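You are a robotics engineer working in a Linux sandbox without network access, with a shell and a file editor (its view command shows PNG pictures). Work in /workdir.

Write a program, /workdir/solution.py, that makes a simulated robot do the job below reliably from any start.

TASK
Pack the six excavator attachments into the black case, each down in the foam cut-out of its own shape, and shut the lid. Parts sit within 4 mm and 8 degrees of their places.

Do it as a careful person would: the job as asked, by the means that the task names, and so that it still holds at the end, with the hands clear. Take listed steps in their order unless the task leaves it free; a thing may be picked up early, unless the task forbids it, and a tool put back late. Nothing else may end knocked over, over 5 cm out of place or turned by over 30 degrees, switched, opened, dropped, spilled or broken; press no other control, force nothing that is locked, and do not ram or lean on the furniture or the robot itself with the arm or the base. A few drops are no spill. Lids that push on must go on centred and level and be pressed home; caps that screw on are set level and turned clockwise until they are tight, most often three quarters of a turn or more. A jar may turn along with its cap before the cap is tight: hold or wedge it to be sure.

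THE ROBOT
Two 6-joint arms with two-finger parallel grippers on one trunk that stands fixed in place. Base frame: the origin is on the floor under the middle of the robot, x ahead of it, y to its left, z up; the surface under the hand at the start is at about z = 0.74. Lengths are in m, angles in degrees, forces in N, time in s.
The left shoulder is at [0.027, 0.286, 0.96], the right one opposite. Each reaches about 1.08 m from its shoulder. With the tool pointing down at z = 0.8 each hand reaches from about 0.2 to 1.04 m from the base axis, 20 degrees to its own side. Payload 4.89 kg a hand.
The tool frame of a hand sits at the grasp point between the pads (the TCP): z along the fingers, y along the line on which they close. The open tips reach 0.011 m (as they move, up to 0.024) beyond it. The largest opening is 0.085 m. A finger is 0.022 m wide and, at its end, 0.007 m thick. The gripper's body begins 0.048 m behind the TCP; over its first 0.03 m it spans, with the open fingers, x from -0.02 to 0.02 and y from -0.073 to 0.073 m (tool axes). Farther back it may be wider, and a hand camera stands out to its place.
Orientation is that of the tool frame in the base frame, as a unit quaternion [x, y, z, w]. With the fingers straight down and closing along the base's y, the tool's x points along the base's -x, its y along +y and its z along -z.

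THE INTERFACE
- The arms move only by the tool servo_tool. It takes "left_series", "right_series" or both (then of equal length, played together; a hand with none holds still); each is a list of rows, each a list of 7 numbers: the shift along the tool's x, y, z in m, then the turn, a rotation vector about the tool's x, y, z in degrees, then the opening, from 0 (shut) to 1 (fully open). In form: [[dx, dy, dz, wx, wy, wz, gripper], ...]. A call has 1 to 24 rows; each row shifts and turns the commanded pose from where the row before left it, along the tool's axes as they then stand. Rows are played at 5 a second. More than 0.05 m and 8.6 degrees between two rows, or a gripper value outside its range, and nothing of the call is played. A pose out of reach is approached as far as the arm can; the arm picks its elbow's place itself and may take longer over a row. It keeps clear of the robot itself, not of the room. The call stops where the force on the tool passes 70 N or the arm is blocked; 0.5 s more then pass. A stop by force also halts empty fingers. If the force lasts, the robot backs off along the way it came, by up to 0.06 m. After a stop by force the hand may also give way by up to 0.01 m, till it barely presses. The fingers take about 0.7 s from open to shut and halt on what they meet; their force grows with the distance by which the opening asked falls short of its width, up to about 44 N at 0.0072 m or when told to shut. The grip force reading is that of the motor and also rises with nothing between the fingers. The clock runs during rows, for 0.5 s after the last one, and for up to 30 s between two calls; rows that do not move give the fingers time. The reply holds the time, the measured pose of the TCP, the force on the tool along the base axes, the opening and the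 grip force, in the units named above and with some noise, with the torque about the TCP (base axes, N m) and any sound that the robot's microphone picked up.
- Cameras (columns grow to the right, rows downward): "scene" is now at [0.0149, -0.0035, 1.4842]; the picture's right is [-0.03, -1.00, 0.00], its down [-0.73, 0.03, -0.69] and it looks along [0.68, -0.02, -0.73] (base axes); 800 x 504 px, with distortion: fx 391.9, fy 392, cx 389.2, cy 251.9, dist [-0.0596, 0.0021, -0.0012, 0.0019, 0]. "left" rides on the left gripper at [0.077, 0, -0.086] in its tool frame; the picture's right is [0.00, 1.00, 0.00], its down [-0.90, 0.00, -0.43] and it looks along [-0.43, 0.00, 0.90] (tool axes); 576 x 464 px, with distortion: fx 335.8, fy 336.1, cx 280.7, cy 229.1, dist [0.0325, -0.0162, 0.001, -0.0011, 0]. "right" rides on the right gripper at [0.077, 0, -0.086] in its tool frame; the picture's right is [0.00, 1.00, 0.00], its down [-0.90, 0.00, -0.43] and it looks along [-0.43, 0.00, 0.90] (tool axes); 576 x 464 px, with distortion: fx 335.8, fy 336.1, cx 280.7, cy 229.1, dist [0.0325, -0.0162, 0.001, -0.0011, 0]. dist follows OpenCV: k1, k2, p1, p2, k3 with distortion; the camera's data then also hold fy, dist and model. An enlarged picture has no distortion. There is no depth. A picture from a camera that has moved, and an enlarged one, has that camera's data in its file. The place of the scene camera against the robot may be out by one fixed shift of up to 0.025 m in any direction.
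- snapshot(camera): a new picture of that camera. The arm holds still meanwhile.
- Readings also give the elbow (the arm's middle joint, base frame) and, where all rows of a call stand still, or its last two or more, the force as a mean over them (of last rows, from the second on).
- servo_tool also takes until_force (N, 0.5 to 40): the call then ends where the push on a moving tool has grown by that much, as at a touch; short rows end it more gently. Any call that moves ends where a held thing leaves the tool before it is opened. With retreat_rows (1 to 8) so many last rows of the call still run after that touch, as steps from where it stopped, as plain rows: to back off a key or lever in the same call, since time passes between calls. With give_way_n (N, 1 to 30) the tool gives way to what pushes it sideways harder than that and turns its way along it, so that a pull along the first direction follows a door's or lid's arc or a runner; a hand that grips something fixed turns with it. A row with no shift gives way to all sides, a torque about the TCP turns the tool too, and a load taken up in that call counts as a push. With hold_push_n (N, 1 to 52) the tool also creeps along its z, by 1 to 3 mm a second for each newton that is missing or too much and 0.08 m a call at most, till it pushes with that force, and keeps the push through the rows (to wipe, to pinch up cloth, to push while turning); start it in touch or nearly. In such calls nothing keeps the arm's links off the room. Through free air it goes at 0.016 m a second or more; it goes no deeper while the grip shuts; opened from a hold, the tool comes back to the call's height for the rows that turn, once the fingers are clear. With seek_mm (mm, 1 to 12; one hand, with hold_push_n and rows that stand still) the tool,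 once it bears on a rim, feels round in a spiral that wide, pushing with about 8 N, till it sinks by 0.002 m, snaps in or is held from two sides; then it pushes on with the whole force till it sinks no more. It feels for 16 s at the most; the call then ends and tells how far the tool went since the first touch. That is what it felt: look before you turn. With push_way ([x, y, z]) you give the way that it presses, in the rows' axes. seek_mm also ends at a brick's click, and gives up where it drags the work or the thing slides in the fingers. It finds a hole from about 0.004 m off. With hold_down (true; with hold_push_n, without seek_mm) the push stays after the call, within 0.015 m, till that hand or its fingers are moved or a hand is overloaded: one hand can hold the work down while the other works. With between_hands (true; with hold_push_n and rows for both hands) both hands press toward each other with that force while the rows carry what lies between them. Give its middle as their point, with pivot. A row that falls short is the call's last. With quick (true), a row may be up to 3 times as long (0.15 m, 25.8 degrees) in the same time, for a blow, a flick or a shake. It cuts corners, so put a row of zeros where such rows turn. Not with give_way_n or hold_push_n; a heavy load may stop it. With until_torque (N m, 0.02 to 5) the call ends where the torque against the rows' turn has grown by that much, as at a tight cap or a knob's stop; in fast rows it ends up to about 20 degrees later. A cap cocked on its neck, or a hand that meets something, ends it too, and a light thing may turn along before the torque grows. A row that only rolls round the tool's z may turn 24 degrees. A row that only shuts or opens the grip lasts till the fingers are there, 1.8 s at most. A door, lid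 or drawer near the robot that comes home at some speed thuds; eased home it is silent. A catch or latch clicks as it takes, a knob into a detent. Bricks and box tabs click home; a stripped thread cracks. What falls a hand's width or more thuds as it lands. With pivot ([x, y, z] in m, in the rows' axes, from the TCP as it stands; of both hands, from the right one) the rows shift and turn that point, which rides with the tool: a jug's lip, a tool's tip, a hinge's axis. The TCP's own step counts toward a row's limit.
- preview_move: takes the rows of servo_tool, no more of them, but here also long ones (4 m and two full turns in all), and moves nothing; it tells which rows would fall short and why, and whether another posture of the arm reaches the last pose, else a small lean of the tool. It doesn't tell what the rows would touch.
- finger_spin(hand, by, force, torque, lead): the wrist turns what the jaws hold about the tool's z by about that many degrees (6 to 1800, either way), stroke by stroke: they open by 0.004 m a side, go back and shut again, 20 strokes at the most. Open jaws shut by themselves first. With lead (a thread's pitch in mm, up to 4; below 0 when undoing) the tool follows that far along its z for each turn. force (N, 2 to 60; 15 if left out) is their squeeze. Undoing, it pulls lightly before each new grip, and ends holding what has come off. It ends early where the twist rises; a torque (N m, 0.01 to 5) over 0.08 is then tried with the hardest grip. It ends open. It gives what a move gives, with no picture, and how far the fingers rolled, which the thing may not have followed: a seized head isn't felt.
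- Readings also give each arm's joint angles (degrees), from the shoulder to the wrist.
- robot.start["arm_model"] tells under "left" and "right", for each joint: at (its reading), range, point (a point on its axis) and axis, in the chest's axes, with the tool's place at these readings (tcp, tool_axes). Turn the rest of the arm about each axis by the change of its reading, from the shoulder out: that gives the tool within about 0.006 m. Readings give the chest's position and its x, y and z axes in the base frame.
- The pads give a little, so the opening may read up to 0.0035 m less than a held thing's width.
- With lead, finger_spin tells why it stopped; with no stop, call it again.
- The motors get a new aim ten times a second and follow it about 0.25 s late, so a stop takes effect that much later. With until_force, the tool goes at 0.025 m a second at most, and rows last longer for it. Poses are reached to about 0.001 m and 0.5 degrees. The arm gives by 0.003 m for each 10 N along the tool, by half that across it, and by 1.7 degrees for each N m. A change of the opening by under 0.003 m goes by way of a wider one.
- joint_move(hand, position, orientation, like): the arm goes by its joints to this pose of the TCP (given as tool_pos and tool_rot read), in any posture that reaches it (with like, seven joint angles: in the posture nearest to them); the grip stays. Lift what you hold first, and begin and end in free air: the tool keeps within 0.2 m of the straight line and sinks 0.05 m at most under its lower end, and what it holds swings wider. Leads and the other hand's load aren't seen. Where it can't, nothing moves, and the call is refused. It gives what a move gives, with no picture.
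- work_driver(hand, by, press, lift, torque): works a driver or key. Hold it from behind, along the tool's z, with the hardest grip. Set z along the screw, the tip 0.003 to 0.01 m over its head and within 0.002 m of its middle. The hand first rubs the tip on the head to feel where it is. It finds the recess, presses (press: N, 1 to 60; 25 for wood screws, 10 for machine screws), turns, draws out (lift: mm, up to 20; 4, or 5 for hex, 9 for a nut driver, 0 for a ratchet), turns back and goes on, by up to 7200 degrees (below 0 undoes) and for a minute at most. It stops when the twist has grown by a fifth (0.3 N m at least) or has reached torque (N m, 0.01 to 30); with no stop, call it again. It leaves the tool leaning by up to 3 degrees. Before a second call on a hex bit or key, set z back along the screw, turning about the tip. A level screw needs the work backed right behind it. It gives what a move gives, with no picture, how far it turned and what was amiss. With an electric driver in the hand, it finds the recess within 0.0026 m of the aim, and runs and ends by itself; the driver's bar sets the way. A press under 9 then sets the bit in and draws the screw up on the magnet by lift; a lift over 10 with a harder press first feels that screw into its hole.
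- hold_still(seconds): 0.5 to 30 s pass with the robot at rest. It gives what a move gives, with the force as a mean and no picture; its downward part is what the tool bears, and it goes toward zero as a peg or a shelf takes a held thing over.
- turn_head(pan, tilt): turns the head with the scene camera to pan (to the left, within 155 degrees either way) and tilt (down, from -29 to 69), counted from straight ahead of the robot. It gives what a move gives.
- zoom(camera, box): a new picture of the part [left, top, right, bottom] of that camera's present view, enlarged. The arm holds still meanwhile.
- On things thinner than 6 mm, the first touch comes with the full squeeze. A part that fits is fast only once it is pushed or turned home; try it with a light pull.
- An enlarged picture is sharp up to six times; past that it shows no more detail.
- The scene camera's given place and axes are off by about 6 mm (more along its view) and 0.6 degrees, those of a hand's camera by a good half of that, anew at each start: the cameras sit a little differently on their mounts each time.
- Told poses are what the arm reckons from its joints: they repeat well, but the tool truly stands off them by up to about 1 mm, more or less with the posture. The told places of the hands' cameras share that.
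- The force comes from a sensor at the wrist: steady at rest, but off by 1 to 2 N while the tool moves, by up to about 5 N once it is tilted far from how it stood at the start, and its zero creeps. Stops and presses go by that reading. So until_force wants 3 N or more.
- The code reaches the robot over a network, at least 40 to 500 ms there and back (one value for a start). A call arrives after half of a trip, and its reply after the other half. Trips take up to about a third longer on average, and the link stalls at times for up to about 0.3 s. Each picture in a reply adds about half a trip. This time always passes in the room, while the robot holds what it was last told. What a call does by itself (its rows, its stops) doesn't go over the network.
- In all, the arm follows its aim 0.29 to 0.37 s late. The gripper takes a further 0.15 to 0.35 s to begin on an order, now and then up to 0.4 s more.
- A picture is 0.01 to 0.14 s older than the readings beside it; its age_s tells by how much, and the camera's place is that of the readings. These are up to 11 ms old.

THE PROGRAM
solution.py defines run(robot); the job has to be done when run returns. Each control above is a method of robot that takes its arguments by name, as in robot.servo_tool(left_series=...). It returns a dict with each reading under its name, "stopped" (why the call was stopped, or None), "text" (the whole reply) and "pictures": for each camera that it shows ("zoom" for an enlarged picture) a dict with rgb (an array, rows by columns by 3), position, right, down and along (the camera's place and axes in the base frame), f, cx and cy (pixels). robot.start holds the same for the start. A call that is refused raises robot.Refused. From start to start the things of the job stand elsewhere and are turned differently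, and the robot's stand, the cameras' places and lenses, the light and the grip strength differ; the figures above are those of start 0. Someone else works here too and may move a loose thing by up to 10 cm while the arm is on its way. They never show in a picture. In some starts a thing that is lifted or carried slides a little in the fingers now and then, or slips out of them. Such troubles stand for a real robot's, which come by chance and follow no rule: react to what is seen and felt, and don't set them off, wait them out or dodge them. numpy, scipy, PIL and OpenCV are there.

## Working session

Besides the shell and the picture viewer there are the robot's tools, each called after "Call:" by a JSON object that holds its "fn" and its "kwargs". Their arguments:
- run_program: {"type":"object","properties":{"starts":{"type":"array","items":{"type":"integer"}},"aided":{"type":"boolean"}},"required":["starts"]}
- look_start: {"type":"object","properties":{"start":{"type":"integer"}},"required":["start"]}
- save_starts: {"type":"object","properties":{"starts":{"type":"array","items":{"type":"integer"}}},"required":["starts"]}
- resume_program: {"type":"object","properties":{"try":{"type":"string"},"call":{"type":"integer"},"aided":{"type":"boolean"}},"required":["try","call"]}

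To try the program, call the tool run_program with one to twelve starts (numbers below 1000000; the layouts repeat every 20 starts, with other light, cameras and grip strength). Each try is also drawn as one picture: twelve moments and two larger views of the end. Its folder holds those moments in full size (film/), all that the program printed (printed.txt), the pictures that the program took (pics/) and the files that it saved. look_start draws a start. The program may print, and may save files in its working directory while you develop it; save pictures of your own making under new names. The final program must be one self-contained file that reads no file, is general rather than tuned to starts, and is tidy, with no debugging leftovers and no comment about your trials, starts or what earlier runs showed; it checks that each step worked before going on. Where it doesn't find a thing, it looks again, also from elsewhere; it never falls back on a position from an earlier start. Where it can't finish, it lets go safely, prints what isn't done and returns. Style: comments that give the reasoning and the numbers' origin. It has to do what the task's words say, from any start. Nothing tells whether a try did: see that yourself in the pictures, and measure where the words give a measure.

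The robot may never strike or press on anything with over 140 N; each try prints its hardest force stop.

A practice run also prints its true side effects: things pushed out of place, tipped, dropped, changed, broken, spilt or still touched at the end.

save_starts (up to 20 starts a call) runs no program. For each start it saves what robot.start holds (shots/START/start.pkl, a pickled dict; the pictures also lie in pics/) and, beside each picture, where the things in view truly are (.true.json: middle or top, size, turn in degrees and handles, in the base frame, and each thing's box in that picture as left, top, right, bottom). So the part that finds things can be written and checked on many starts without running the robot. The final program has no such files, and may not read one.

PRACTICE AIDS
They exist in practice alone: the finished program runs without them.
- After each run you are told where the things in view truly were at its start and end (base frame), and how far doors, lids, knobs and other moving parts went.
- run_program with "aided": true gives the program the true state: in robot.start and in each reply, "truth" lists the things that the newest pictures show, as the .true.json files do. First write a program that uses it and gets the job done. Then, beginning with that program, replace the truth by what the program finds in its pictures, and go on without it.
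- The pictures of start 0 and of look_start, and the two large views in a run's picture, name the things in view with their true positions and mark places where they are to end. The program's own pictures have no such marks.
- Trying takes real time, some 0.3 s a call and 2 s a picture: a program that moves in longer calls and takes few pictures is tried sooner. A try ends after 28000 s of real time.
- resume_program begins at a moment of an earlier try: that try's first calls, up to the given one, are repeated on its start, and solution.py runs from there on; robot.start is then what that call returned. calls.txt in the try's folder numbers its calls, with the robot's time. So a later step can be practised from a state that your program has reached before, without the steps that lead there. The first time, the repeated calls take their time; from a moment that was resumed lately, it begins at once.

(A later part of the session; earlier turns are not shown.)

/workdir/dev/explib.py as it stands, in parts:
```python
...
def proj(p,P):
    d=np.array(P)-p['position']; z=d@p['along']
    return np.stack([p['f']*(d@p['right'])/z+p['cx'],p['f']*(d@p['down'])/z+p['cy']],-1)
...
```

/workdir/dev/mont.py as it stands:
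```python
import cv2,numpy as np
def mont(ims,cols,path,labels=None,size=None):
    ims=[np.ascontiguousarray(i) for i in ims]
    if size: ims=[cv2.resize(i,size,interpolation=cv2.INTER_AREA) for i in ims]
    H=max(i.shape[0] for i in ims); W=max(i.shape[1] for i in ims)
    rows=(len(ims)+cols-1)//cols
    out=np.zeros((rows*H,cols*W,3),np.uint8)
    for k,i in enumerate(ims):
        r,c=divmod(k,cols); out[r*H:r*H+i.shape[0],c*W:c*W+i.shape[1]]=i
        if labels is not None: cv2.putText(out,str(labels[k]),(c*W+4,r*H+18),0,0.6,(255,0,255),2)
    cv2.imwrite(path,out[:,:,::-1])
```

View /workdir/tmp/case.png

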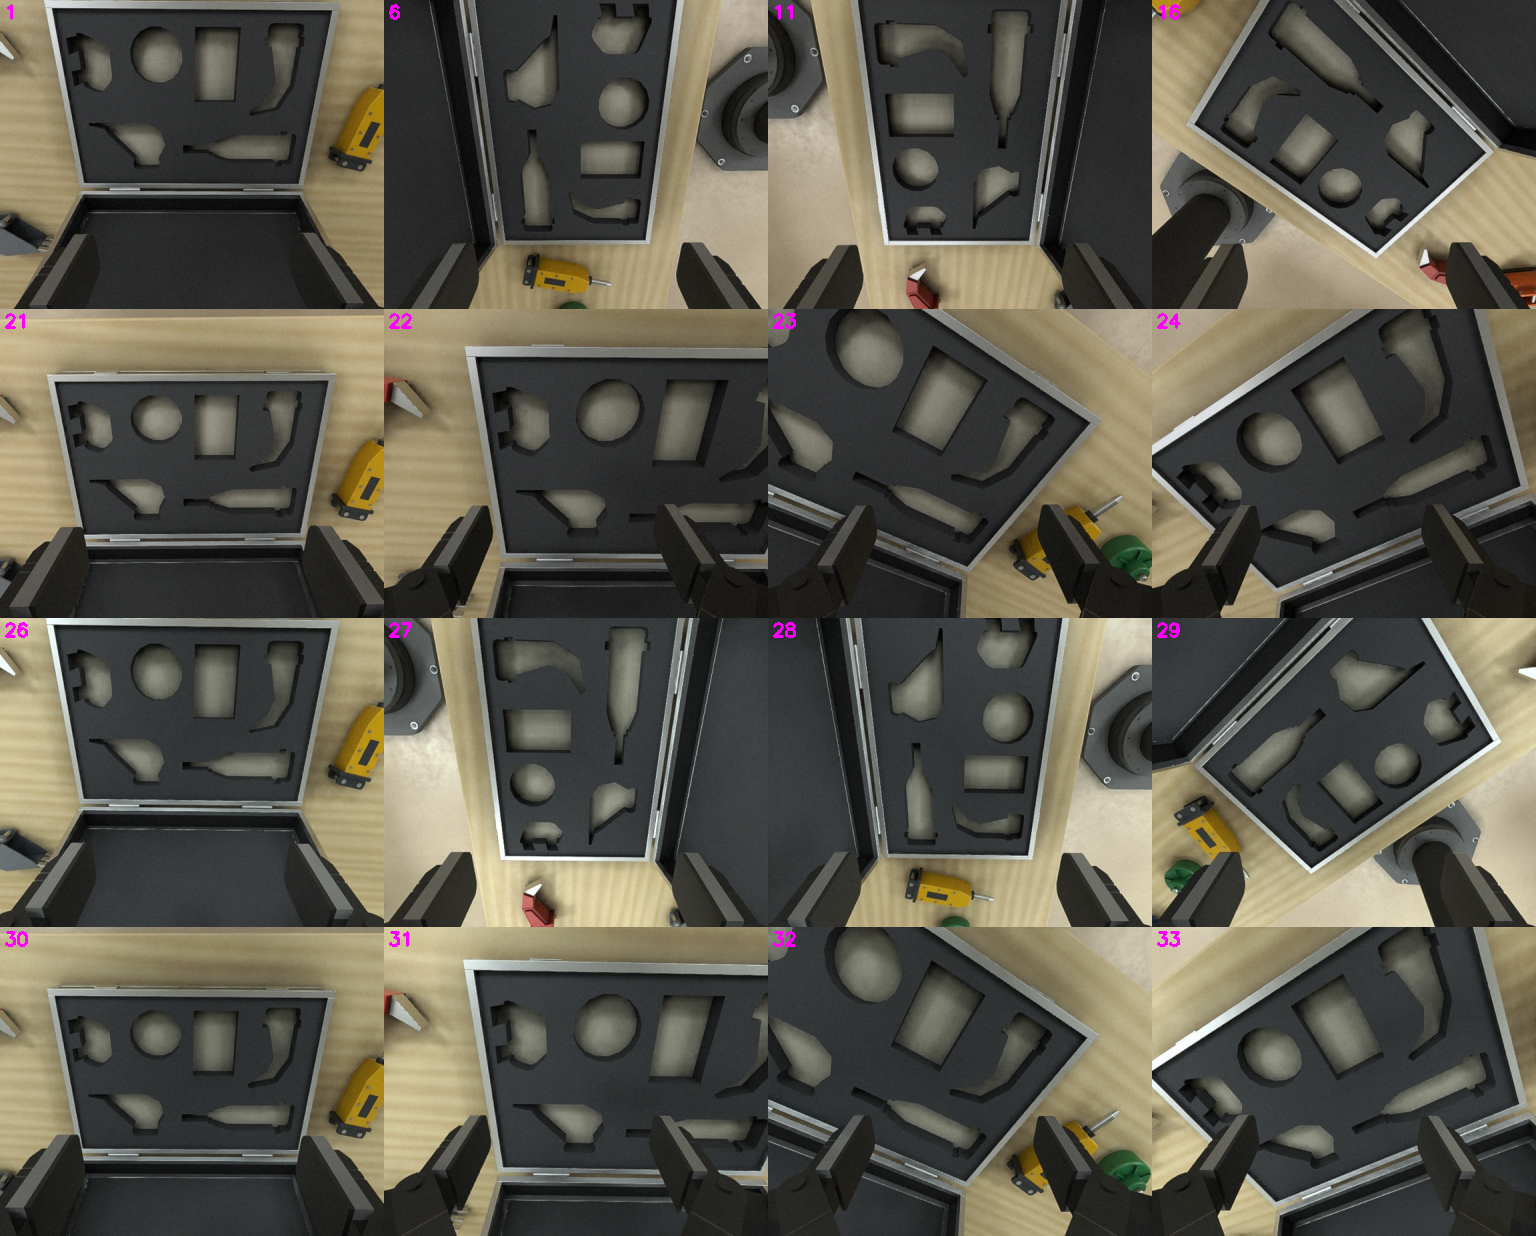

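View /workdir/tmp/ripper.png

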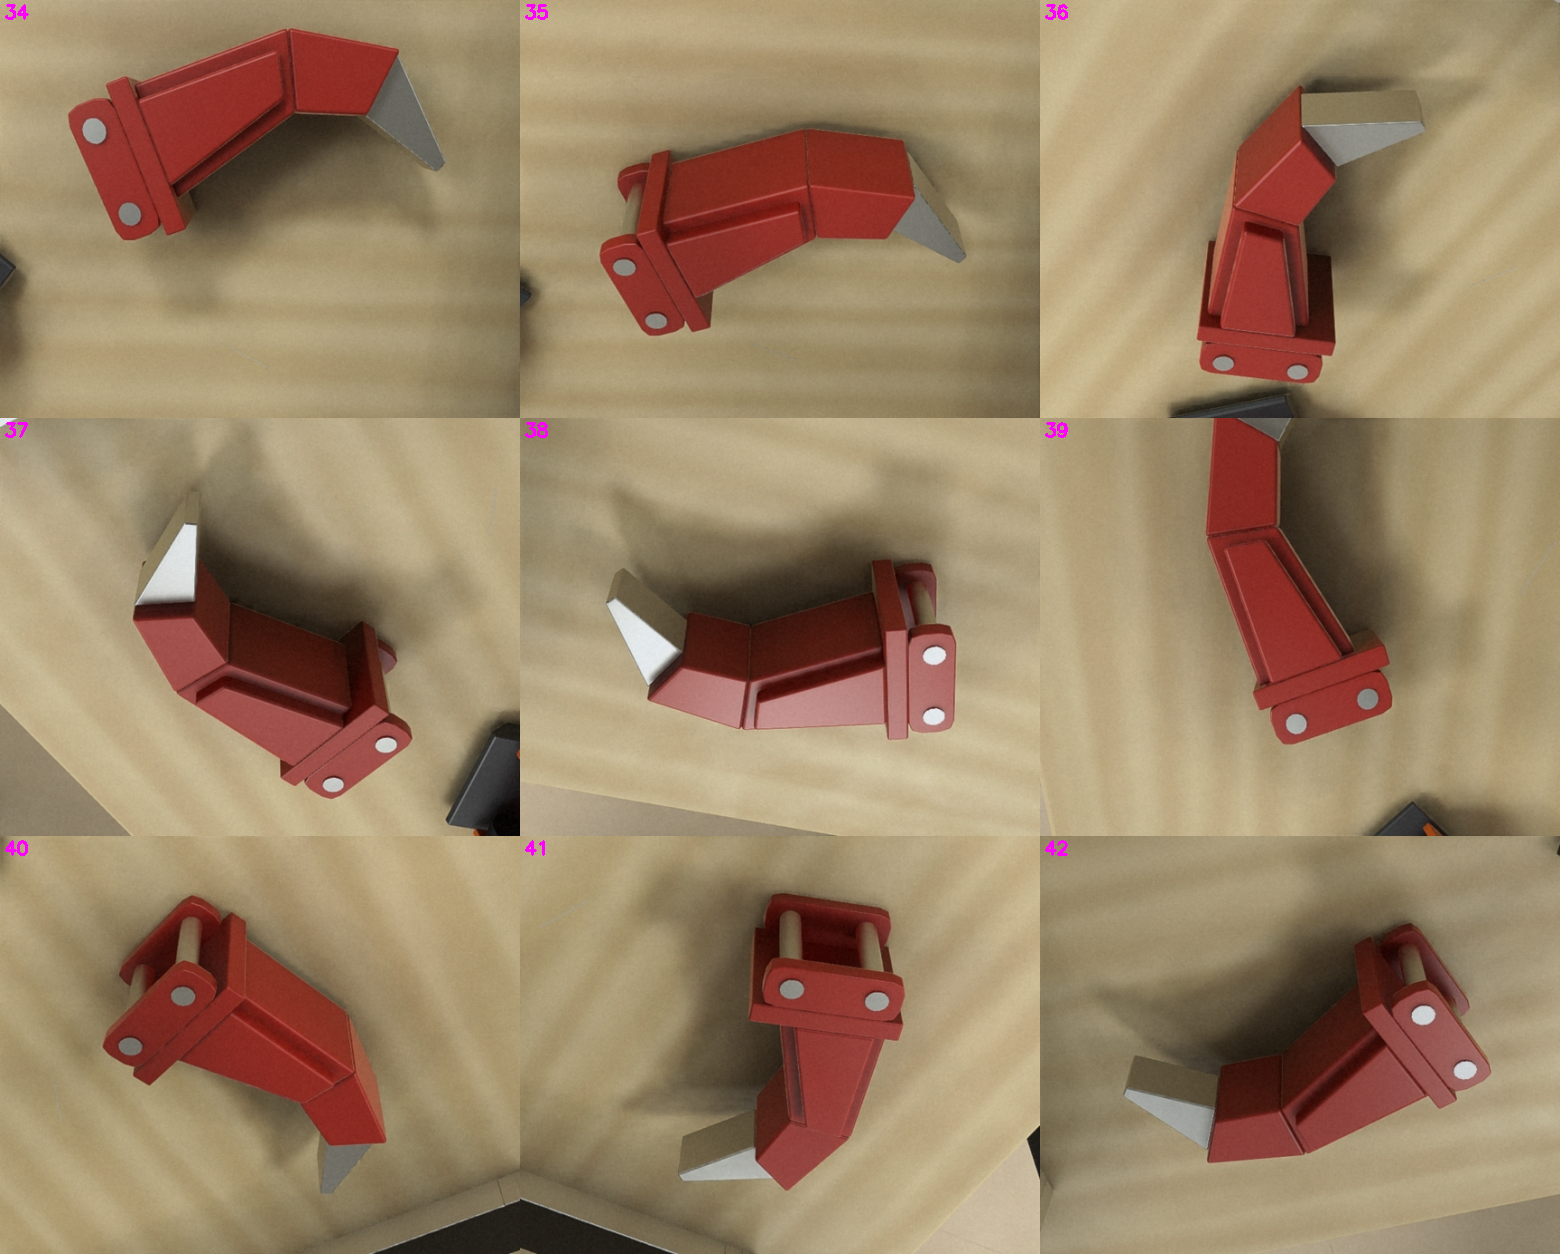

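```bash
cd /workdir; python3 -c "
import pickle,sys; sys.path.insert(0,'dev')
from mont import *
L=pickle.load(open('runs/003_start6/log.pkl','rb'))
I=[43,44,45,47,49,50,52,53,54,55,56,57]
mont([L[i]['pic']['rgb'] for i in I],4,f'tmp/a.png',I,(400,322))
I=[58,59,60,61,62,64,69,70,71,72,74,75]
mont([L[i]['pic']['rgb'] for i in I],4,f'tmp/b.png',I,(400,322))
"
```

```text
(no output)
```

View /workdir/tmp/a.png

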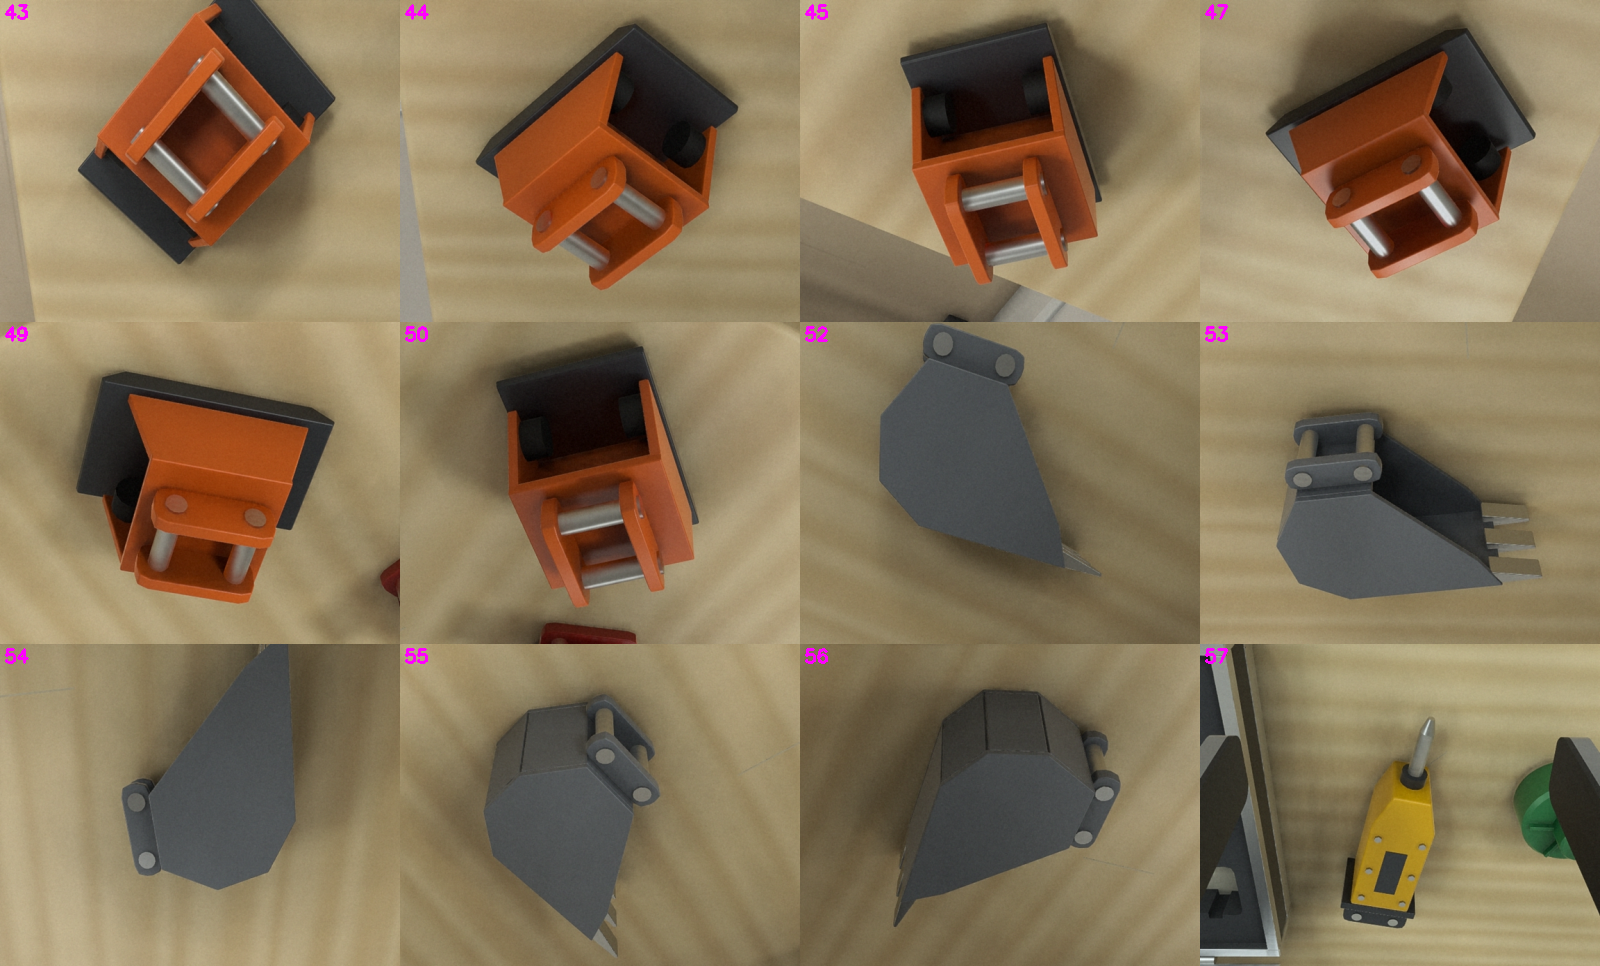

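View /workdir/tmp/b.png

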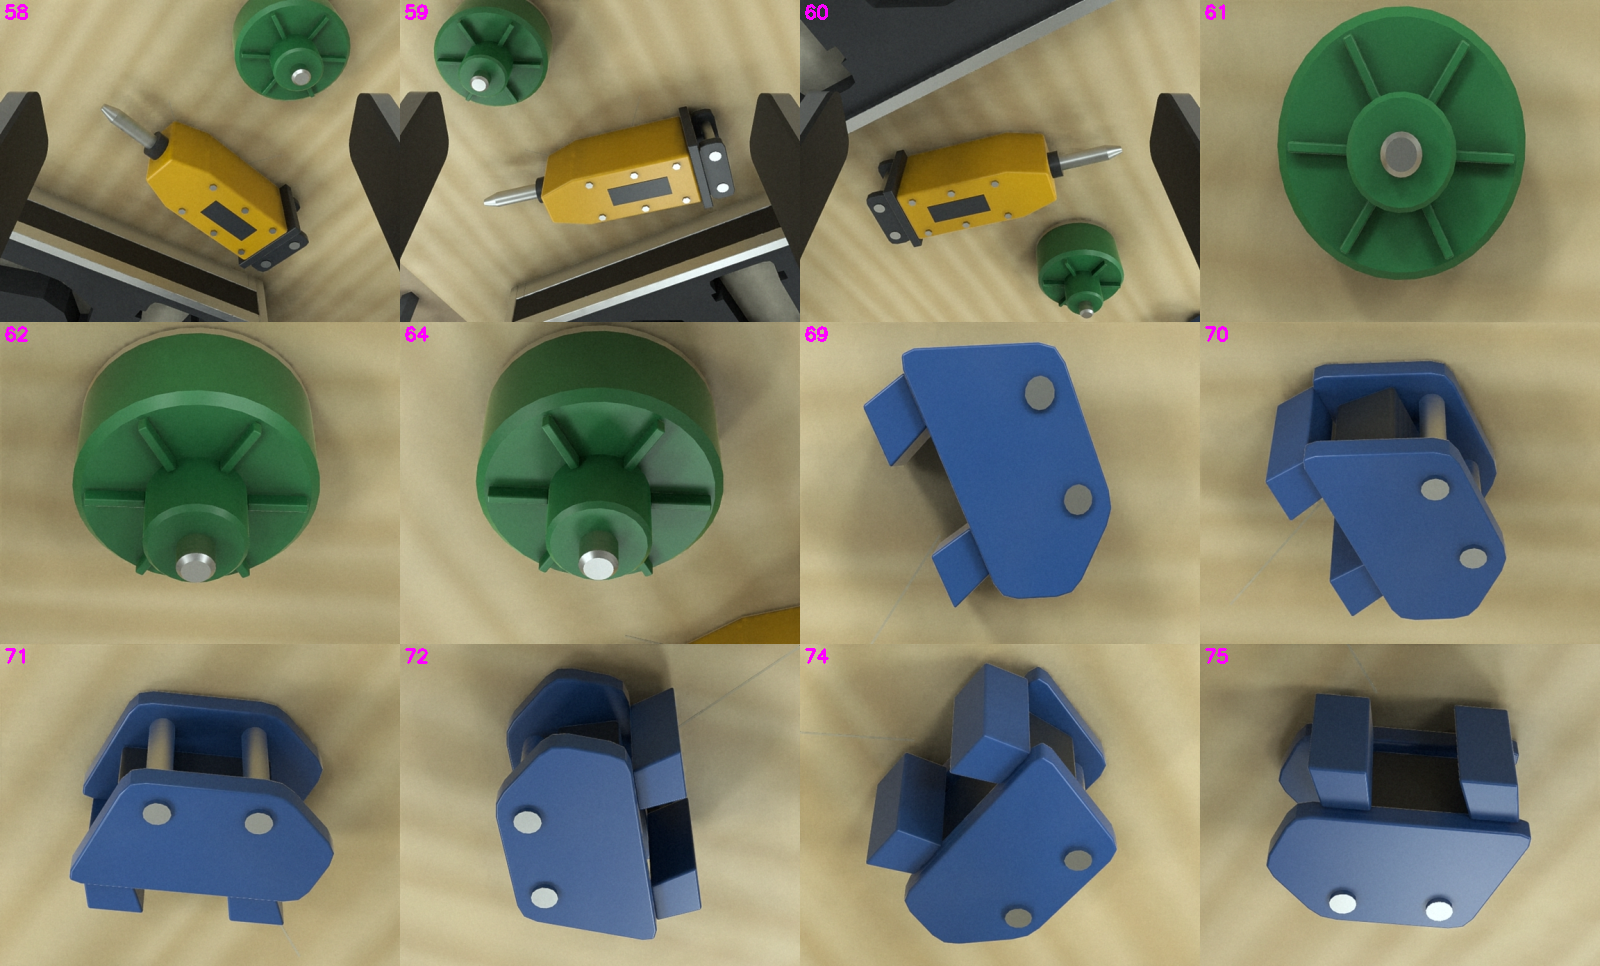

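```bash
cd /workdir; cat > dev/geo.py <<'EOF'
import numpy as np, cv2, pickle
from scipy.spatial.transform import Rotation as Rot
def Rz(a): return Rot.from_euler('z',a,degrees=True).as_matrix()
def T_(R,p):
    T=np.eye(4);T[:3,:3]=R;T[:3,3]=p;return T
def dT(v): return T_(Rot.from_rotvec(v[3:6]).as_matrix(),v[:3])
def camT(p):
    R=np.stack([p['right'],p['down'],p['along']],1); u,_,vt=np.linalg.svd(R)
    return T_(u@vt,p['position'])
def proj(p,Tc,P):
    d=(P-Tc[:3,3])@Tc[:3,:3]
    return np.stack([p['f']*d[...,0]/d[...,2]+p['cx'],p['f']*d[...,1]/d[...,2]+p['cy']],-1)
def rectify(p,Tc,To,z,xr,yr,res):
    xs=np.arange(xr[0],xr[1],res); ys=np.arange(yr[1],yr[0],-res)
    X,Y=np.meshgrid(xs,ys); P=np.stack([X,Y,np.full_like(X,z)],-1)/1000
    u=proj(p,np.linalg.inv(To)@Tc,P).astype(np.float32)
    return cv2.remap(p['rgb'],u[...,0],u[...,1],cv2.INTER_CUBIC)
def grid(im,xr,yr,res,step=10):
    im=im.copy(); o=im.copy()
    for x in range(int(np.ceil(xr[0]/step))*step,int(xr[1]),step):
        c=int(round((x-xr[0])/res)); cv2.line(o,(c,0),(c,im.shape[0]),(0,255,255),1)
    for y in range(int(np.ceil(yr[0]/step))*step,int(yr[1]),step):
        r=int(round((yr[1]-y)/res)); cv2.line(o,(0,r),(im.shape[1],r),(0,255,255),1)
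    im=cv2.addWeighted(im,0.78,o,0.22,0)
    for x in range(int(np.ceil(xr[0]/step))*step,int(xr[1]),step):
        c=int(round((x-xr[0])/res)); cv2.putText(im,str(x),(c-10,12),0,0.38,(0,255,255),1)
    for y in range(int(np.ceil(yr[0]/step))*step,int(yr[1]),step):
        r=int(round((yr[1]-y)/res)); cv2.putText(im,str(y),(0,r+4),0,0.38,(0,255,255),1)
    return im
EOF
cat > dev/c1.py <<'EOF'
import sys; sys.path.insert(0,'dev')
from geo import *; from mont import *
L=pickle.load(open('runs/003_start6/log.pkl','rb'))
To=T_(Rz(-90),[0.699,-0.108,0.74])
p=L[1]['pic']
im=rectify(p,camT(p),To,28,(-160,160),(-115,125),0.2)
im=np.clip(255*(im/255.)**0.6,0,255).astype(np.uint8)
cv2.imwrite('tmp/a.png',grid(im,(-160,160),(-115,125),0.2)[:,:,::-1])
EOF
python3 dev/c1.py
```

```text
(no output)
```

View /workdir/tmp/a.png

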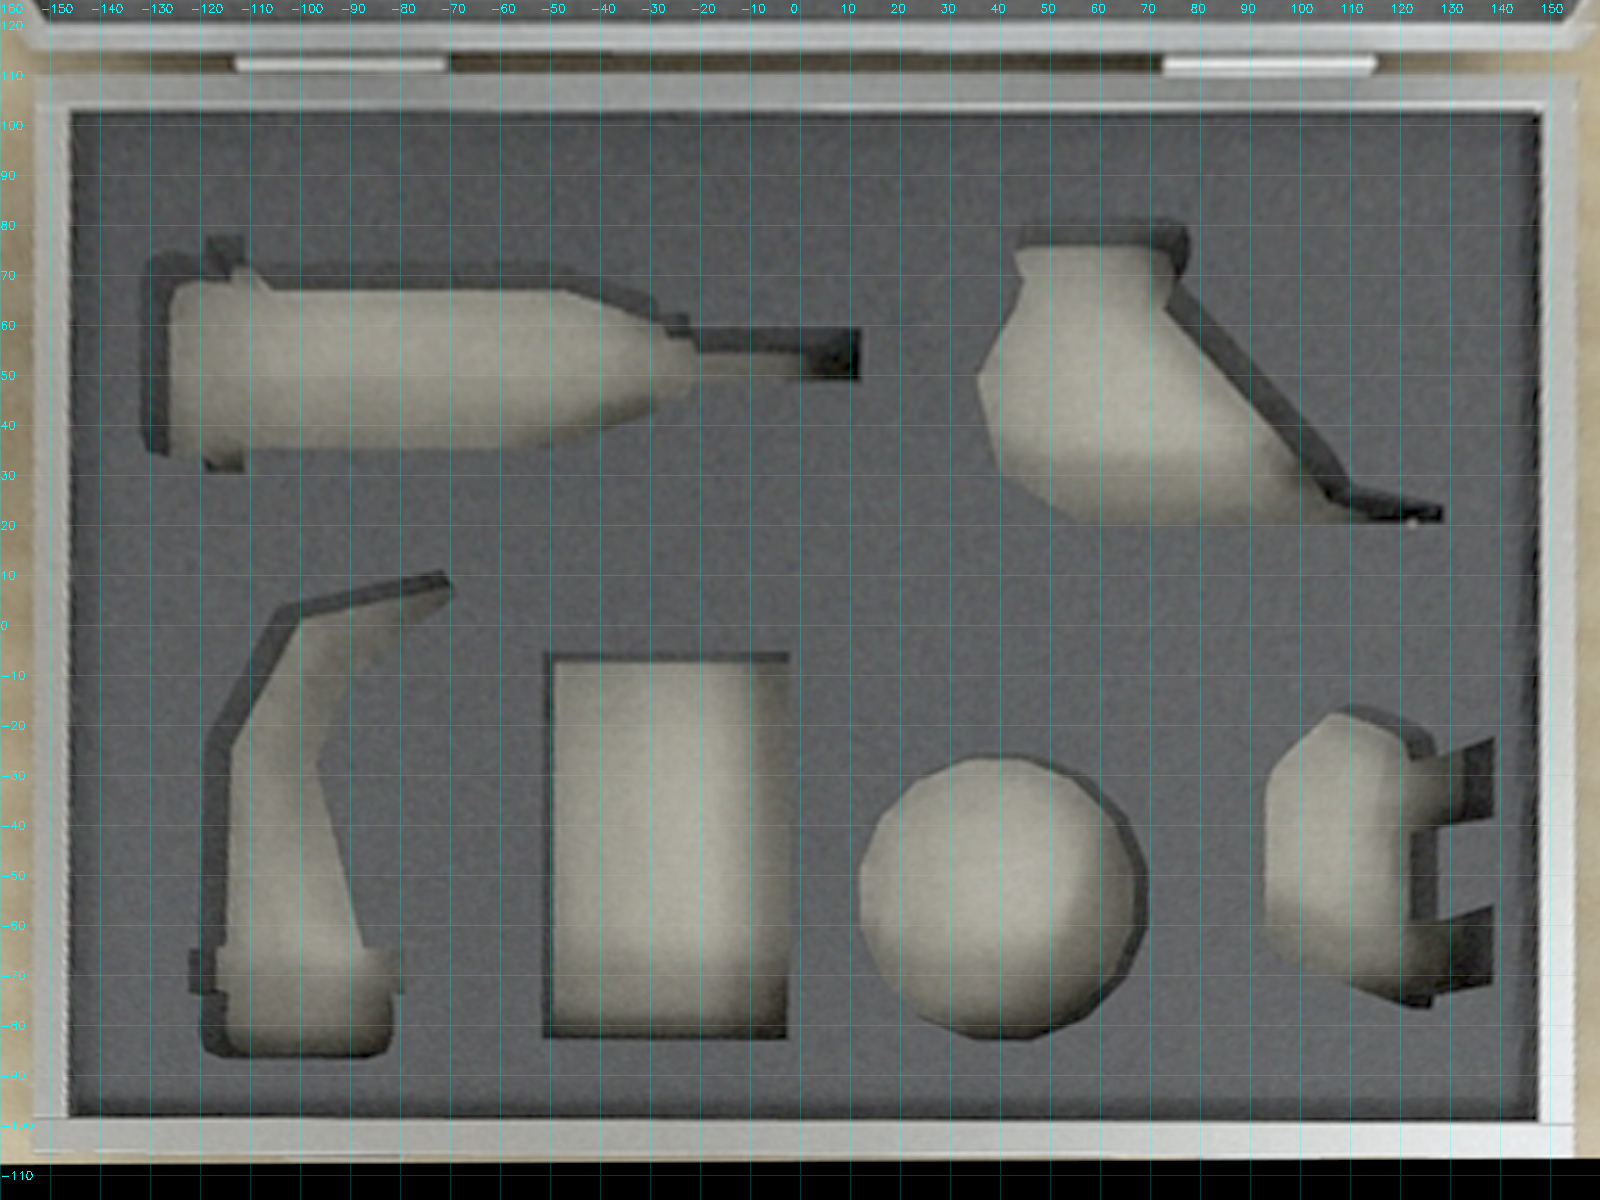

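```bash
cd /workdir; cat > dev/fit.py <<'EOF'
import sys; sys.path.insert(0,'dev')
from geo import *
from scipy.optimize import least_squares
def prep(p):
    if 'g' not in p: p['g']=cv2.GaussianBlur(np.sqrt(p['rgb'].astype(np.float32)/255+0.01),(0,0),0.7)
    return p['g']
def search(p,u,n,R,K=1,minG=0.004,pol=None):
    g=prep(p); s=np.arange(-R-1,R+1.01,0.5); t=np.stack([-n[:,1],n[:,0]],1)
    acc=0
    for k in(-2,-1,0,1,2):
        q=(u[:,None]+n[:,None]*s[None,:,None]+k*t[:,None]).astype(np.float32)
        acc=acc+cv2.remap(g,q[...,0],q[...,1],cv2.INTER_LINEAR,borderMode=cv2.BORDER_REPLICATE)
    acc/=5; d=acc[:,2:]-acc[:,:-2]; s=s[1:-1]
    G=np.sqrt((d**2).mean(2))
    if pol is not None:
        G=np.where((pol[:,None]*d.sum(2))<0,0,G)
    pk=(G[:,1:-1]>G[:,:-2])&(G[:,1:-1]>=G[:,2:])&(G[:,1:-1]>minG)
    sc=np.where(pk,G[:,1:-1]**0.7*np.exp(-0.5*(s[1:-1]/(0.55*R))**2),0)
    j=sc.argmax(1)+1; i=np.arange(len(u)); a,b,c=G[i,j-1],G[i,j],G[i,j+1]
    off=s[j]+0.25*(a-c)/np.minimum(a-2*b+c,-1e-9)
    return off,np.where(sc.max(1)>0,b,0)
def inpoly(poly,q):
    a=poly;b=np.roll(poly,-1,0)
    c=((a[:,1]>q[:,None,1])!=(b[:,1]>q[:,None,1]))&(q[:,None,0]<(b[:,0]-a[:,0])*(q[:,None,1]-a[:,1])/(b[:,1]-a[:,1]+1e-12)+a[:,0])
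    return c.sum(1)%2==1
def ccw(p):
    p=np.array(p,float); q=np.roll(p,-1,0)
    return p if (p[:,0]*q[:,1]-p[:,1]*q[:,0]).sum()>0 else p[::-1]
def fingermask(p,Tc_told,P):
    # rough: finger boxes in the camera frame
    d=(P-Tc_told[:3,3])@Tc_told[:3,:3]; x=np.abs(d[:,0]/d[:,2]); y=d[:,1]/d[:,2]
    return (y>0.14)&(x>0.27)
EOF
cat > dev/c2.py <<'EOF'
import sys; sys.path.insert(0,'dev')
from fit import *; from mont import *
import json,os
L=pickle.load(open('runs/003_start6/log.pkl','rb'))
V=[l for l in L if l['tag'].startswith('case')]
raw=dict(
 breaker=[(-132,36),(-129,33),(-119,33),(-119,30.5),(-111,30.5),(-111,35),(-58,35),(-29,42.5),(-29,46),(-22,46),(-22,49),(12,49),(12,59.5),(-22,59.5),(-22,62.5),(-29,62.5),(-29,66),(-52,73),(-111,73),(-111,78),(-119,78),(-119,75),(-129,75),(-132,72)],
 bucket=[(35.5,49.5),(40.5,30.5),(58,20.5),(128.5,20.5),(128.5,24),(110.5,28),(76,68),(78,71),(78,79),(75,82),(45,82),(42.5,79),(42.5,71),(45,68.5)],
 ripper=[(-120,-83.5),(-117,-86.5),(-85,-86.5),(-81.5,-83.5),(-81.5,-73.5),(-79.5,-73.5),(-79.5,-65),(-87.5,-65),(-96.5,-28),(-91,-13),(-69,6.5),(-71,11),(-104,4),(-119,-23),(-119.5,-65),(-122,-65),(-122,-73.5),(-120,-73.5)],
 compactor=[(-51.5,-83),(-2,-83),(-2,-5.5),(-51.5,-5.5)],
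 magnet=[(40.7+29*np.cos(a),-54.3+29*np.sin(a)) for a in np.radians(np.arange(16)*22.5+11.25)],
 coupler=[(93,-61),(95,-65),(122,-77),(126.5,-76.5),(127,-74),(138.5,-71.5),(138.5,-56),(127.5,-59),(127.5,-40.5),(138.5,-38.5),(138.5,-22.5),(127.5,-25.5),(126,-22),(113,-16),(108,-16.5),(95,-27),(93,-32)])
if os.path.exists('dev/case.json'): S=json.load(open('dev/case.json')); polys={k:np.array(v) for k,v in S['polys'].items()}; sc=np.array(S['sc']); he={k:np.array(v) for k,v in S['he'].items()}; cp=np.array(S['cp']); dv=np.array(S['dv'])
else:
    polys={k:ccw((np.array(v)-[1.0,1.3])/1.015) for k,v in raw.items()}
    sc=np.array([28,10,150.3,105.3,143.7,98.7,32.]) ; he={'left':np.zeros(6),'right':np.zeros(6)}; cp=np.zeros(6); dv=np.zeros((len(V),6))
names=list(polys)
Tc0=T_(Rz(-90),[0.699,-0.108,0.74])
U=np.array([1e-3]*3+[np.pi/180]*3)
def edges(polys,sc):
    A=[];B=[];kind=[]
    zt,zf,ox,oy,ix,iy,zr=sc
    for i,n in enumerate(names):
        p=polys[n];q=np.roll(p,-1,0)
        for z,k in((zt,0),(zf,1)):
            A.append(np.c_[p,np.full(len(p),z)]);B.append(np.c_[q,np.full(len(p),z)]);kind+=[(k,i)]*len(p)
    for x,y,k in((ox,oy,2),(ix,iy,3)):
        p=np.array([(-x,-y),(x,-y),(x,y),(-x,y)]);q=np.roll(p,-1,0)
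        A.append(np.c_[p,np.full(4,zr)]);B.append(np.c_[q,np.full(4,zr)]);kind+=[(k,-1)]*4
    return np.vstack(A)/1000,np.vstack(B)/1000,np.array(kind)
def rel(l,k,he,cp,dv):
    return np.linalg.inv(Tc0@dT(cp*U))@T_(np.eye(3),dv[k,:3]*1e-3)@camT(l['pic'])@dT(he[l['src']]*U)@dT(np.r_[0,0,0,dv[k,3:]]*U)
def measure(Rmm):
    A,B,kind=edges(polys,sc); M=[]
    ln=np.linalg.norm(B-A,axis=1); e=[];t=[]
    for i,l in enumerate(ln):
        n=max(1,int(l/0.002)); e+=[i]*n; t+=list((np.arange(n)+.5)/n)
    e=np.array(e);t=np.array(t); P=A[e]+(B-A)[e]*t[:,None]; D=(B-A)[e]/ln[e,None]; out=np.stack([D[:,1],-D[:,0],0*D[:,0]],1)
    for k,l in enumerate(V):
        p=l['pic'];T=rel(l,k,he,cp,dv);c=T[:3,3]
        u=proj(p,T,P); ok=(u[:,0]>6)&(u[:,0]<p['rgb'].shape[1]-7)&(u[:,1]>6)&(u[:,1]<p['rgb'].shape[0]-7)&~fingermask(p,T,P)
        ray=(c-P)/(c-P)[:,2:3]; side=(ray*out).sum(1); kk=kind[e,0]; pol=np.zeros(len(P))
        for i,n in enumerate(names):
            m=(kk==1)&(kind[e,1]==i); ok[m]&=inpoly(polys[n],(P[m]+ray[m]*(sc[0]-sc[1])/1000)[:,:2]*1000)&(side[m]<-0.08)
        ok&=~((kk==0)&(side<0.02)&(side>-0.1)); ok&=~((kk==3)&(side<0.02)); ok&=~((kk==2)&(side>-0.02))
        lid=P+ray*0.215; ok&=lid[:,1]<0.14
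        d=proj(p,T,P+D*1e-4)-u; d/=np.linalg.norm(d,axis=1)[:,None]; n=np.stack([d[:,1],-d[:,0]],1)
        n*=np.sign((n*(proj(p,T,P+out*1e-4)-u)).sum(1))[:,None]
        pol=np.select([kk==1,(kk==0)&(side>0),(kk==3),(kk==0)],[-1,-1,1,1],0)
        R=max(2.5,Rmm*1e-3*p['f']/np.linalg.norm(c-[0,0,0.03]))
        off,G=search(p,u[ok],n[ok],R,pol=pol[ok],minG=0.006)
        g=G>0; M.append((e[ok][g],t[ok][g],(u[ok]+n[ok]*off[:,None])[g],n[ok][g],np.minimum(1,G[g]/0.03)))
    return M
def pack(shape): return np.concatenate([he['left'],he['right'],cp,dv.ravel(),sc]+([polys[n].ravel() for n in names] if shape else []))
def unpack(x,shape):
    h={'left':x[:6],'right':x[6:12]};c=x[12:18];o=18+dv.size;d=x[18:o].reshape(-1,6);s=x[o:o+7];o+=7;pl=dict(polys)
    if shape:
        for n in names: pl[n]=x[o:o+polys[n].size].reshape(-1,2);o+=polys[n].size
    return h,c,d,s,pl
def resview(k,M,h,c,d,A,B):
    e,t,u,n,w=M[k]; P=A[e]+(B-A)[e]*t[:,None]
    return ((proj(V[k]['pic'],rel(V[k],k,h,c,d),P)-u)*n).sum(1)
def solve(M,shape,sig):
    global he,cp,dv,sc,polys
    x=pack(shape);x0=x.copy();x0[:18+dv.size]=0; o=18+dv.size; x0[o+2:o+4]=150.3,105.3; x0[o+6]=32
    ps=np.concatenate([[4,4,4,.5,.5,.5]*2,[2,2,.02,.01,.01,1],[.5,.5,.5,.08,.08,.08]*len(V),[2,2,2,2,2,2,.01],np.full(len(x)-o-7,.3)])
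    for it in range(2):
        h,c,d,s,pl=unpack(x,shape);A,B,_=edges(pl,s)
        r=[resview(k,M,h,c,d,A,B) for k in range(len(V))]; ofs=np.cumsum([0]+[len(a) for a in r]); r=np.concatenate(r)
        J=np.zeros((len(r),len(x)),np.float32)
        for j in range(len(x)):
            y=x.copy();y[j]+=1e-3;h,c,d,s,pl=unpack(y,shape);A1,B1=(A,B) if j<o else edges(pl,s)[:2]
            for k in (range(len(V)) if not 18<=j<o else [(j-18)//6]):
                J[ofs[k]:ofs[k+1],j]=(resview(k,M,h,c,d,A1,B1)-r[ofs[k]:ofs[k+1]])/1e-3
        w=np.concatenate([m[4] for m in M])/(1+(r/sig)**2)**2/1.0**2
        H=(J.T*w.astype(np.float32))@J+np.diag(1/ps**2); x=x-np.linalg.solve(H,J.T@(w*r)+(x-x0)/ps**2)
    he,cp,dv,sc,polys=unpack(x,shape)
    print(len(r),'mad',np.median(abs(r)).round(3),'sc',sc.round(2),'cp',cp.round(2),{k:v.round(2) for k,v in he.items()},flush=True)
if __name__=='__main__':
    for R,shape,sig in eval(sys.argv[1]): solve(measure(R),shape,sig)
    json.dump(dict(polys={k:v.tolist() for k,v in polys.items()},sc=sc.tolist(),he={k:v.tolist() for k,v in he.items()},cp=cp.tolist(),dv=dv.tolist()),open('dev/case.json','w'))
    np.set_printoptions(suppress=True,linewidth=200); print(dv.round(2)[[0,5,10,15,20,21,22,23,24,25,26,27,28,29,30,31]])
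EOF
time python3 dev/c2.py "[(7,0,10),(5,0,6),(3,0,4),(2,0,2),(2,1,2),(1.5,1,1.5),(1,1,1),(1,1,1)]"
```

```text
29091 mad 1.159 sc [ 36.1   20.49 150.42 106.49 144.53  97.71  32.  ] cp [ 1.2   0.82 -0.   -0.    0.07 -0.4 ] {'left': array([ 1.69,  4.87, -2.81,  0.29, -0.34,  0.12]), 'right': array([ 2.81, -2.81, -3.3 , -0.72, -0.49,  0.32])}
28959 mad 0.862 sc [ 38.08  22.66 150.61 107.25 144.82  98.01  32.  ] cp [ 0.98  0.91 -0.   -0.    0.04 -0.64] {'left': array([ 2.9 ,  3.37, -5.22, -0.23, -0.52,  0.22]), 'right': array([ 0.87, -1.1 , -4.53, -0.54, -0.19,  0.63])}
28060 mad 0.641 sc [ 35.91  20.57 148.53 106.92 145.04  97.88  32.  ] cp [ 0.75  1.42 -0.   -0.05  0.02 -0.43] {'left': array([ 2.31,  2.61, -3.35, -0.28, -0.35, -0.07]), 'right': array([-0.57, -0.97, -2.44, -0.39,  0.11,  0.47])}
26961 mad 0.496 sc [ 34.07  18.76 146.9  106.49 145.09  98.28  32.  ] cp [ 0.68  1.43 -0.   -0.06  0.01 -0.2 ] {'left': array([ 1.2 ,  1.62, -2.09, -0.36, -0.11, -0.28]), 'right': array([-0.8 , -1.22, -0.73, -0.32,  0.19,  0.24])}
27432 mad 0.331 sc [ 32.34  16.96 145.62 106.12 145.1   98.13  32.  ] cp [ 0.54  1.06  0.   -0.04  0.01 -0.  ] {'left': array([ 0.67,  1.36, -0.67, -0.27,  0.02, -0.54]), 'right': array([-1.59, -1.01,  1.07, -0.15,  0.37, -0.  ])}
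27293 mad 0.219 sc [ 29.44  13.98 143.92 105.45 145.11  98.22  32.  ] cp [ 0.32  0.69  0.   -0.01  0.01 -0.16] {'left': array([ 0.77,  1.13,  2.09, -0.05,  0.01, -0.4 ]), 'right': array([-1.49, -1.76,  3.78, -0.04,  0.31,  0.13])}
26713 mad 0.11 sc [ 28.02  12.5  143.1  105.13 145.11  98.18  32.  ] cp [ 0.26  0.53  0.   -0.    0.   -0.29] {'left': array([ 0.81,  1.22,  3.47,  0.1 , -0.01, -0.26]), 'right': array([-1.32, -2.15,  5.04,  0.01,  0.25,  0.26])}
26568 mad 0.099 sc [ 27.88  12.36 143.06 105.14 145.11  98.23  32.  ] cp [ 0.23  0.52  0.    0.    0.   -0.29] {'left': array([ 0.77,  1.25,  3.53,  0.12, -0.  , -0.25]), 'right': array([-1.31, -2.16,  5.11,  0.01,  0.24,  0.27])}
[[-0.01  0.03  0.35  0.02 -0.03 -0.01]
 [-0.1  -0.21 -0.33 -0.    0.02 -0.01]
 [ 0.21  0.14 -0.09 -0.08  0.03 -0.01]
 [-0.15 -0.04  0.06 -0.04  0.06  0.03]
 [ 0.5  -0.09  0.01  0.   -0.04  0.  ]
 [ 0.27  0.14  0.48  0.    0.02  0.01]
 [ 0.06 -0.43  0.36  0.05 -0.02 -0.01]
 [-0.03 -0.07  0.4  -0.03 -0.04  0.02]
 [-0.03  0.38  0.01  0.02  0.06  0.05]
 [-0.35  0.56 -0.16  0.07 -0.03 -0.04]
 [ 0.23  0.34 -0.51 -0.1  -0.04 -0.05]
 [-0.11  0.64 -0.17 -0.05 -0.12 -0.08]
 [ 0.33  0.23 -0.1   0.01  0.04  0.03]
 [-0.11  0.25  0.21 -0.01  0.06  0.03]
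 [-0.11 -0.08  0.28 -0.01  0.03  0.01]
 [-0.17  0.31  0.4   0.05  0.02  0.05]]
real	0m10.593s
user	0m12.569s
sys	0m0.575s
```

```bash
cd /workdir; cat > dev/c3.py <<'EOF'
import json,os,sys; sys.path.insert(0,'dev')
S=json.load(open('dev/case.json')); os.remove('dev/case.json')
import c2, numpy as np
c2.he={k:np.array(v) for k,v in S['he'].items()}; c2.cp=np.array(S['cp']); c2.dv=np.array(S['dv']); c2.sc=np.array([27.5,12,150.2,105.2,143.4,98.3,32.])
for R,shape,sig in [(2,0,2),(1.5,1,2),(1.2,1,1.5),(1,1,1),(1,1,1),(1,1,.7)]: c2.solve(c2.measure(R),shape,sig)
json.dump(dict(polys={k:v.tolist() for k,v in c2.polys.items()},sc=c2.sc.tolist(),he={k:v.tolist() for k,v in c2.he.items()},cp=c2.cp.tolist(),dv=c2.dv.tolist()),open('dev/case.json','w'))
EOF
python3 dev/c3.py; cat > dev/c4.py <<'EOF'
import sys; sys.path.insert(0,'dev')
from c2 import *
# darkest-of-views style mosaic on the foam plane shows the top outline
xr=(-155,155);yr=(-110,110);res=0.2
acc=[];
for k,l in enumerate(V):
    if l['tag']!='caseq': continue
    im=rectify(l['pic'],rel(l,k,he,cp,dv),np.eye(4),sc[0],xr,yr,res).mean(2).astype(np.float32)
    m=cv2.erode((im>0).astype(np.uint8),np.ones((15,15)))>0
    g=cv2.GaussianBlur(np.sqrt(im),(0,0),1.2); G=np.hypot(cv2.Sobel(g,-1,1,0),cv2.Sobel(g,-1,0,1)); G=np.minimum(G,1.5); G[~m]=np.nan; acc.append(G)
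G=np.nan_to_num(np.nanmedian(acc,0)); im=cv2.cvtColor(np.clip(G*170,0,255).astype(np.uint8),cv2.COLOR_GRAY2RGB)
for n,p in polys.items():
    q=np.stack([(p[:,0]-xr[0])/res,(yr[1]-p[:,1])/res],1)
    cv2.polylines(im,[np.round(q*16).astype(np.int32)],True,(255,0,0),1,cv2.LINE_AA,4)
    print(n,p.round(1).tolist())
cv2.imwrite('tmp/a.png',grid(im,xr,yr,res)[:,:,::-1])
EOF
python3 dev/c4.py 2>/dev/null
```

```text
27372 mad 0.307 sc [ 27.77  12.35 149.7  105.1  143.28  98.32  32.  ] cp [ 0.78  0.83  0.   -0.02  0.02 -0.51] {'left': array([ 1.14,  1.11,  3.91,  0.09, -0.14, -0.01]), 'right': array([-0.77, -2.48,  5.31, -0.04,  0.1 ,  0.52])}
27097 mad 0.133 sc [ 27.86  12.35 149.73 105.08 143.32  98.21  32.  ] cp [ 0.26  0.6   0.   -0.    0.   -0.34] {'left': array([ 0.74,  1.37,  3.83,  0.15, -0.01, -0.19]), 'right': array([-1.31, -2.21,  5.32,  0.01,  0.23,  0.33])}
26875 mad 0.107 sc [ 27.84  12.32 149.75 105.08 143.32  98.17  32.  ] cp [ 0.18  0.56  0.    0.    0.   -0.31] {'left': array([ 0.65,  1.36,  3.78,  0.15,  0.01, -0.22]), 'right': array([-1.42, -2.16,  5.28,  0.02,  0.25,  0.3 ])}
26757 mad 0.097 sc [ 27.86  12.34 149.8  105.11 143.32  98.19  32.  ] cp [ 0.17  0.54  0.    0.    0.   -0.31] {'left': array([ 0.66,  1.36,  3.67,  0.14,  0.01, -0.23]), 'right': array([-1.44, -2.12,  5.18,  0.02,  0.26,  0.29])}
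26657 mad 0.094 sc [ 27.87  12.34 149.84 105.13 143.32  98.21  32.  ] cp [ 0.16  0.54  0.    0.    0.   -0.31] {'left': array([ 0.66,  1.37,  3.6 ,  0.14,  0.01, -0.23]), 'right': array([-1.44, -2.1 ,  5.11,  0.02,  0.26,  0.29])}
26668 mad 0.093 sc [ 27.89  12.37 149.88 105.15 143.32  98.23  32.  ] cp [ 0.16  0.53  0.    0.    0.   -0.3 ] {'left': array([ 0.67,  1.37,  3.51,  0.14,  0.01, -0.23]), 'right': array([-1.44, -2.07,  5.02,  0.03,  0.26,  0.29])}
breaker [[-130.9, 35.0], [-127.8, 31.8], [-118.2, 31.9], [-118.2, 28.8], [-110.2, 28.6], [-110.0, 33.5], [-57.2, 33.4], [-28.4, 40.3], [-28.5, 43.5], [-22.5, 44.0], [-22.5, 46.2], [11.4, 48.7], [11.4, 57.2], [-22.4, 57.3], [-22.4, 60.2], [-28.3, 60.3], [-28.5, 62.9], [-49.7, 70.3], [-110.1, 70.3], [-110.3, 75.2], [-118.2, 75.1], [-118.2, 71.8], [-127.8, 72.0], [-130.9, 68.5]]
bucket [[33.8, 48.8], [38.6, 28.9], [56.0, 18.2], [126.0, 18.8], [125.9, 22.2], [110.8, 26.0], [73.9, 66.6], [75.7, 69.0], [76.0, 76.1], [72.4, 79.1], [43.9, 79.2], [42.1, 76.1], [41.7, 69.1], [43.6, 66.7]]
ripper [[-118.9, -83.4], [-115.8, -87.0], [-84.2, -87.1], [-81.7, -84.1], [-82.1, -74.2], [-80.2, -74.2], [-79.4, -65.3], [-86.5, -65.2], [-96.1, -29.0], [-89.6, -12.1], [-68.2, 4.4], [-71.0, 9.7], [-103.6, 2.3], [-118.0, -24.5], [-119.0, -65.3], [-121.0, -65.3], [-120.9, -74.4], [-118.5, -74.4]]
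compactor [[-51.3, -83.1], [-2.5, -83.1], [-2.5, -6.5], [-51.3, -6.5]]
magnet [[68.2, -49.1], [63.8, -38.6], [55.9, -30.7], [45.4, -26.4], [34.1, -26.4], [23.7, -30.8], [15.8, -38.8], [11.5, -49.1], [11.5, -60.4], [15.8, -70.7], [23.7, -78.7], [33.9, -83.0], [45.3, -83.1], [55.7, -78.9], [63.9, -70.9], [68.2, -60.4]]
coupler [[91.2, -61.1], [92.8, -66.3], [119.4, -76.7], [123.9, -76.6], [124.3, -74.1], [135.8, -71.9], [136.0, -56.0], [125.0, -59.0], [125.0, -41.1], [135.9, -39.0], [136.0, -23.0], [125.1, -26.7], [123.4, -21.5], [110.8, -16.5], [105.3, -17.2], [93.5, -28.2], [91.2, -33.1]]
```

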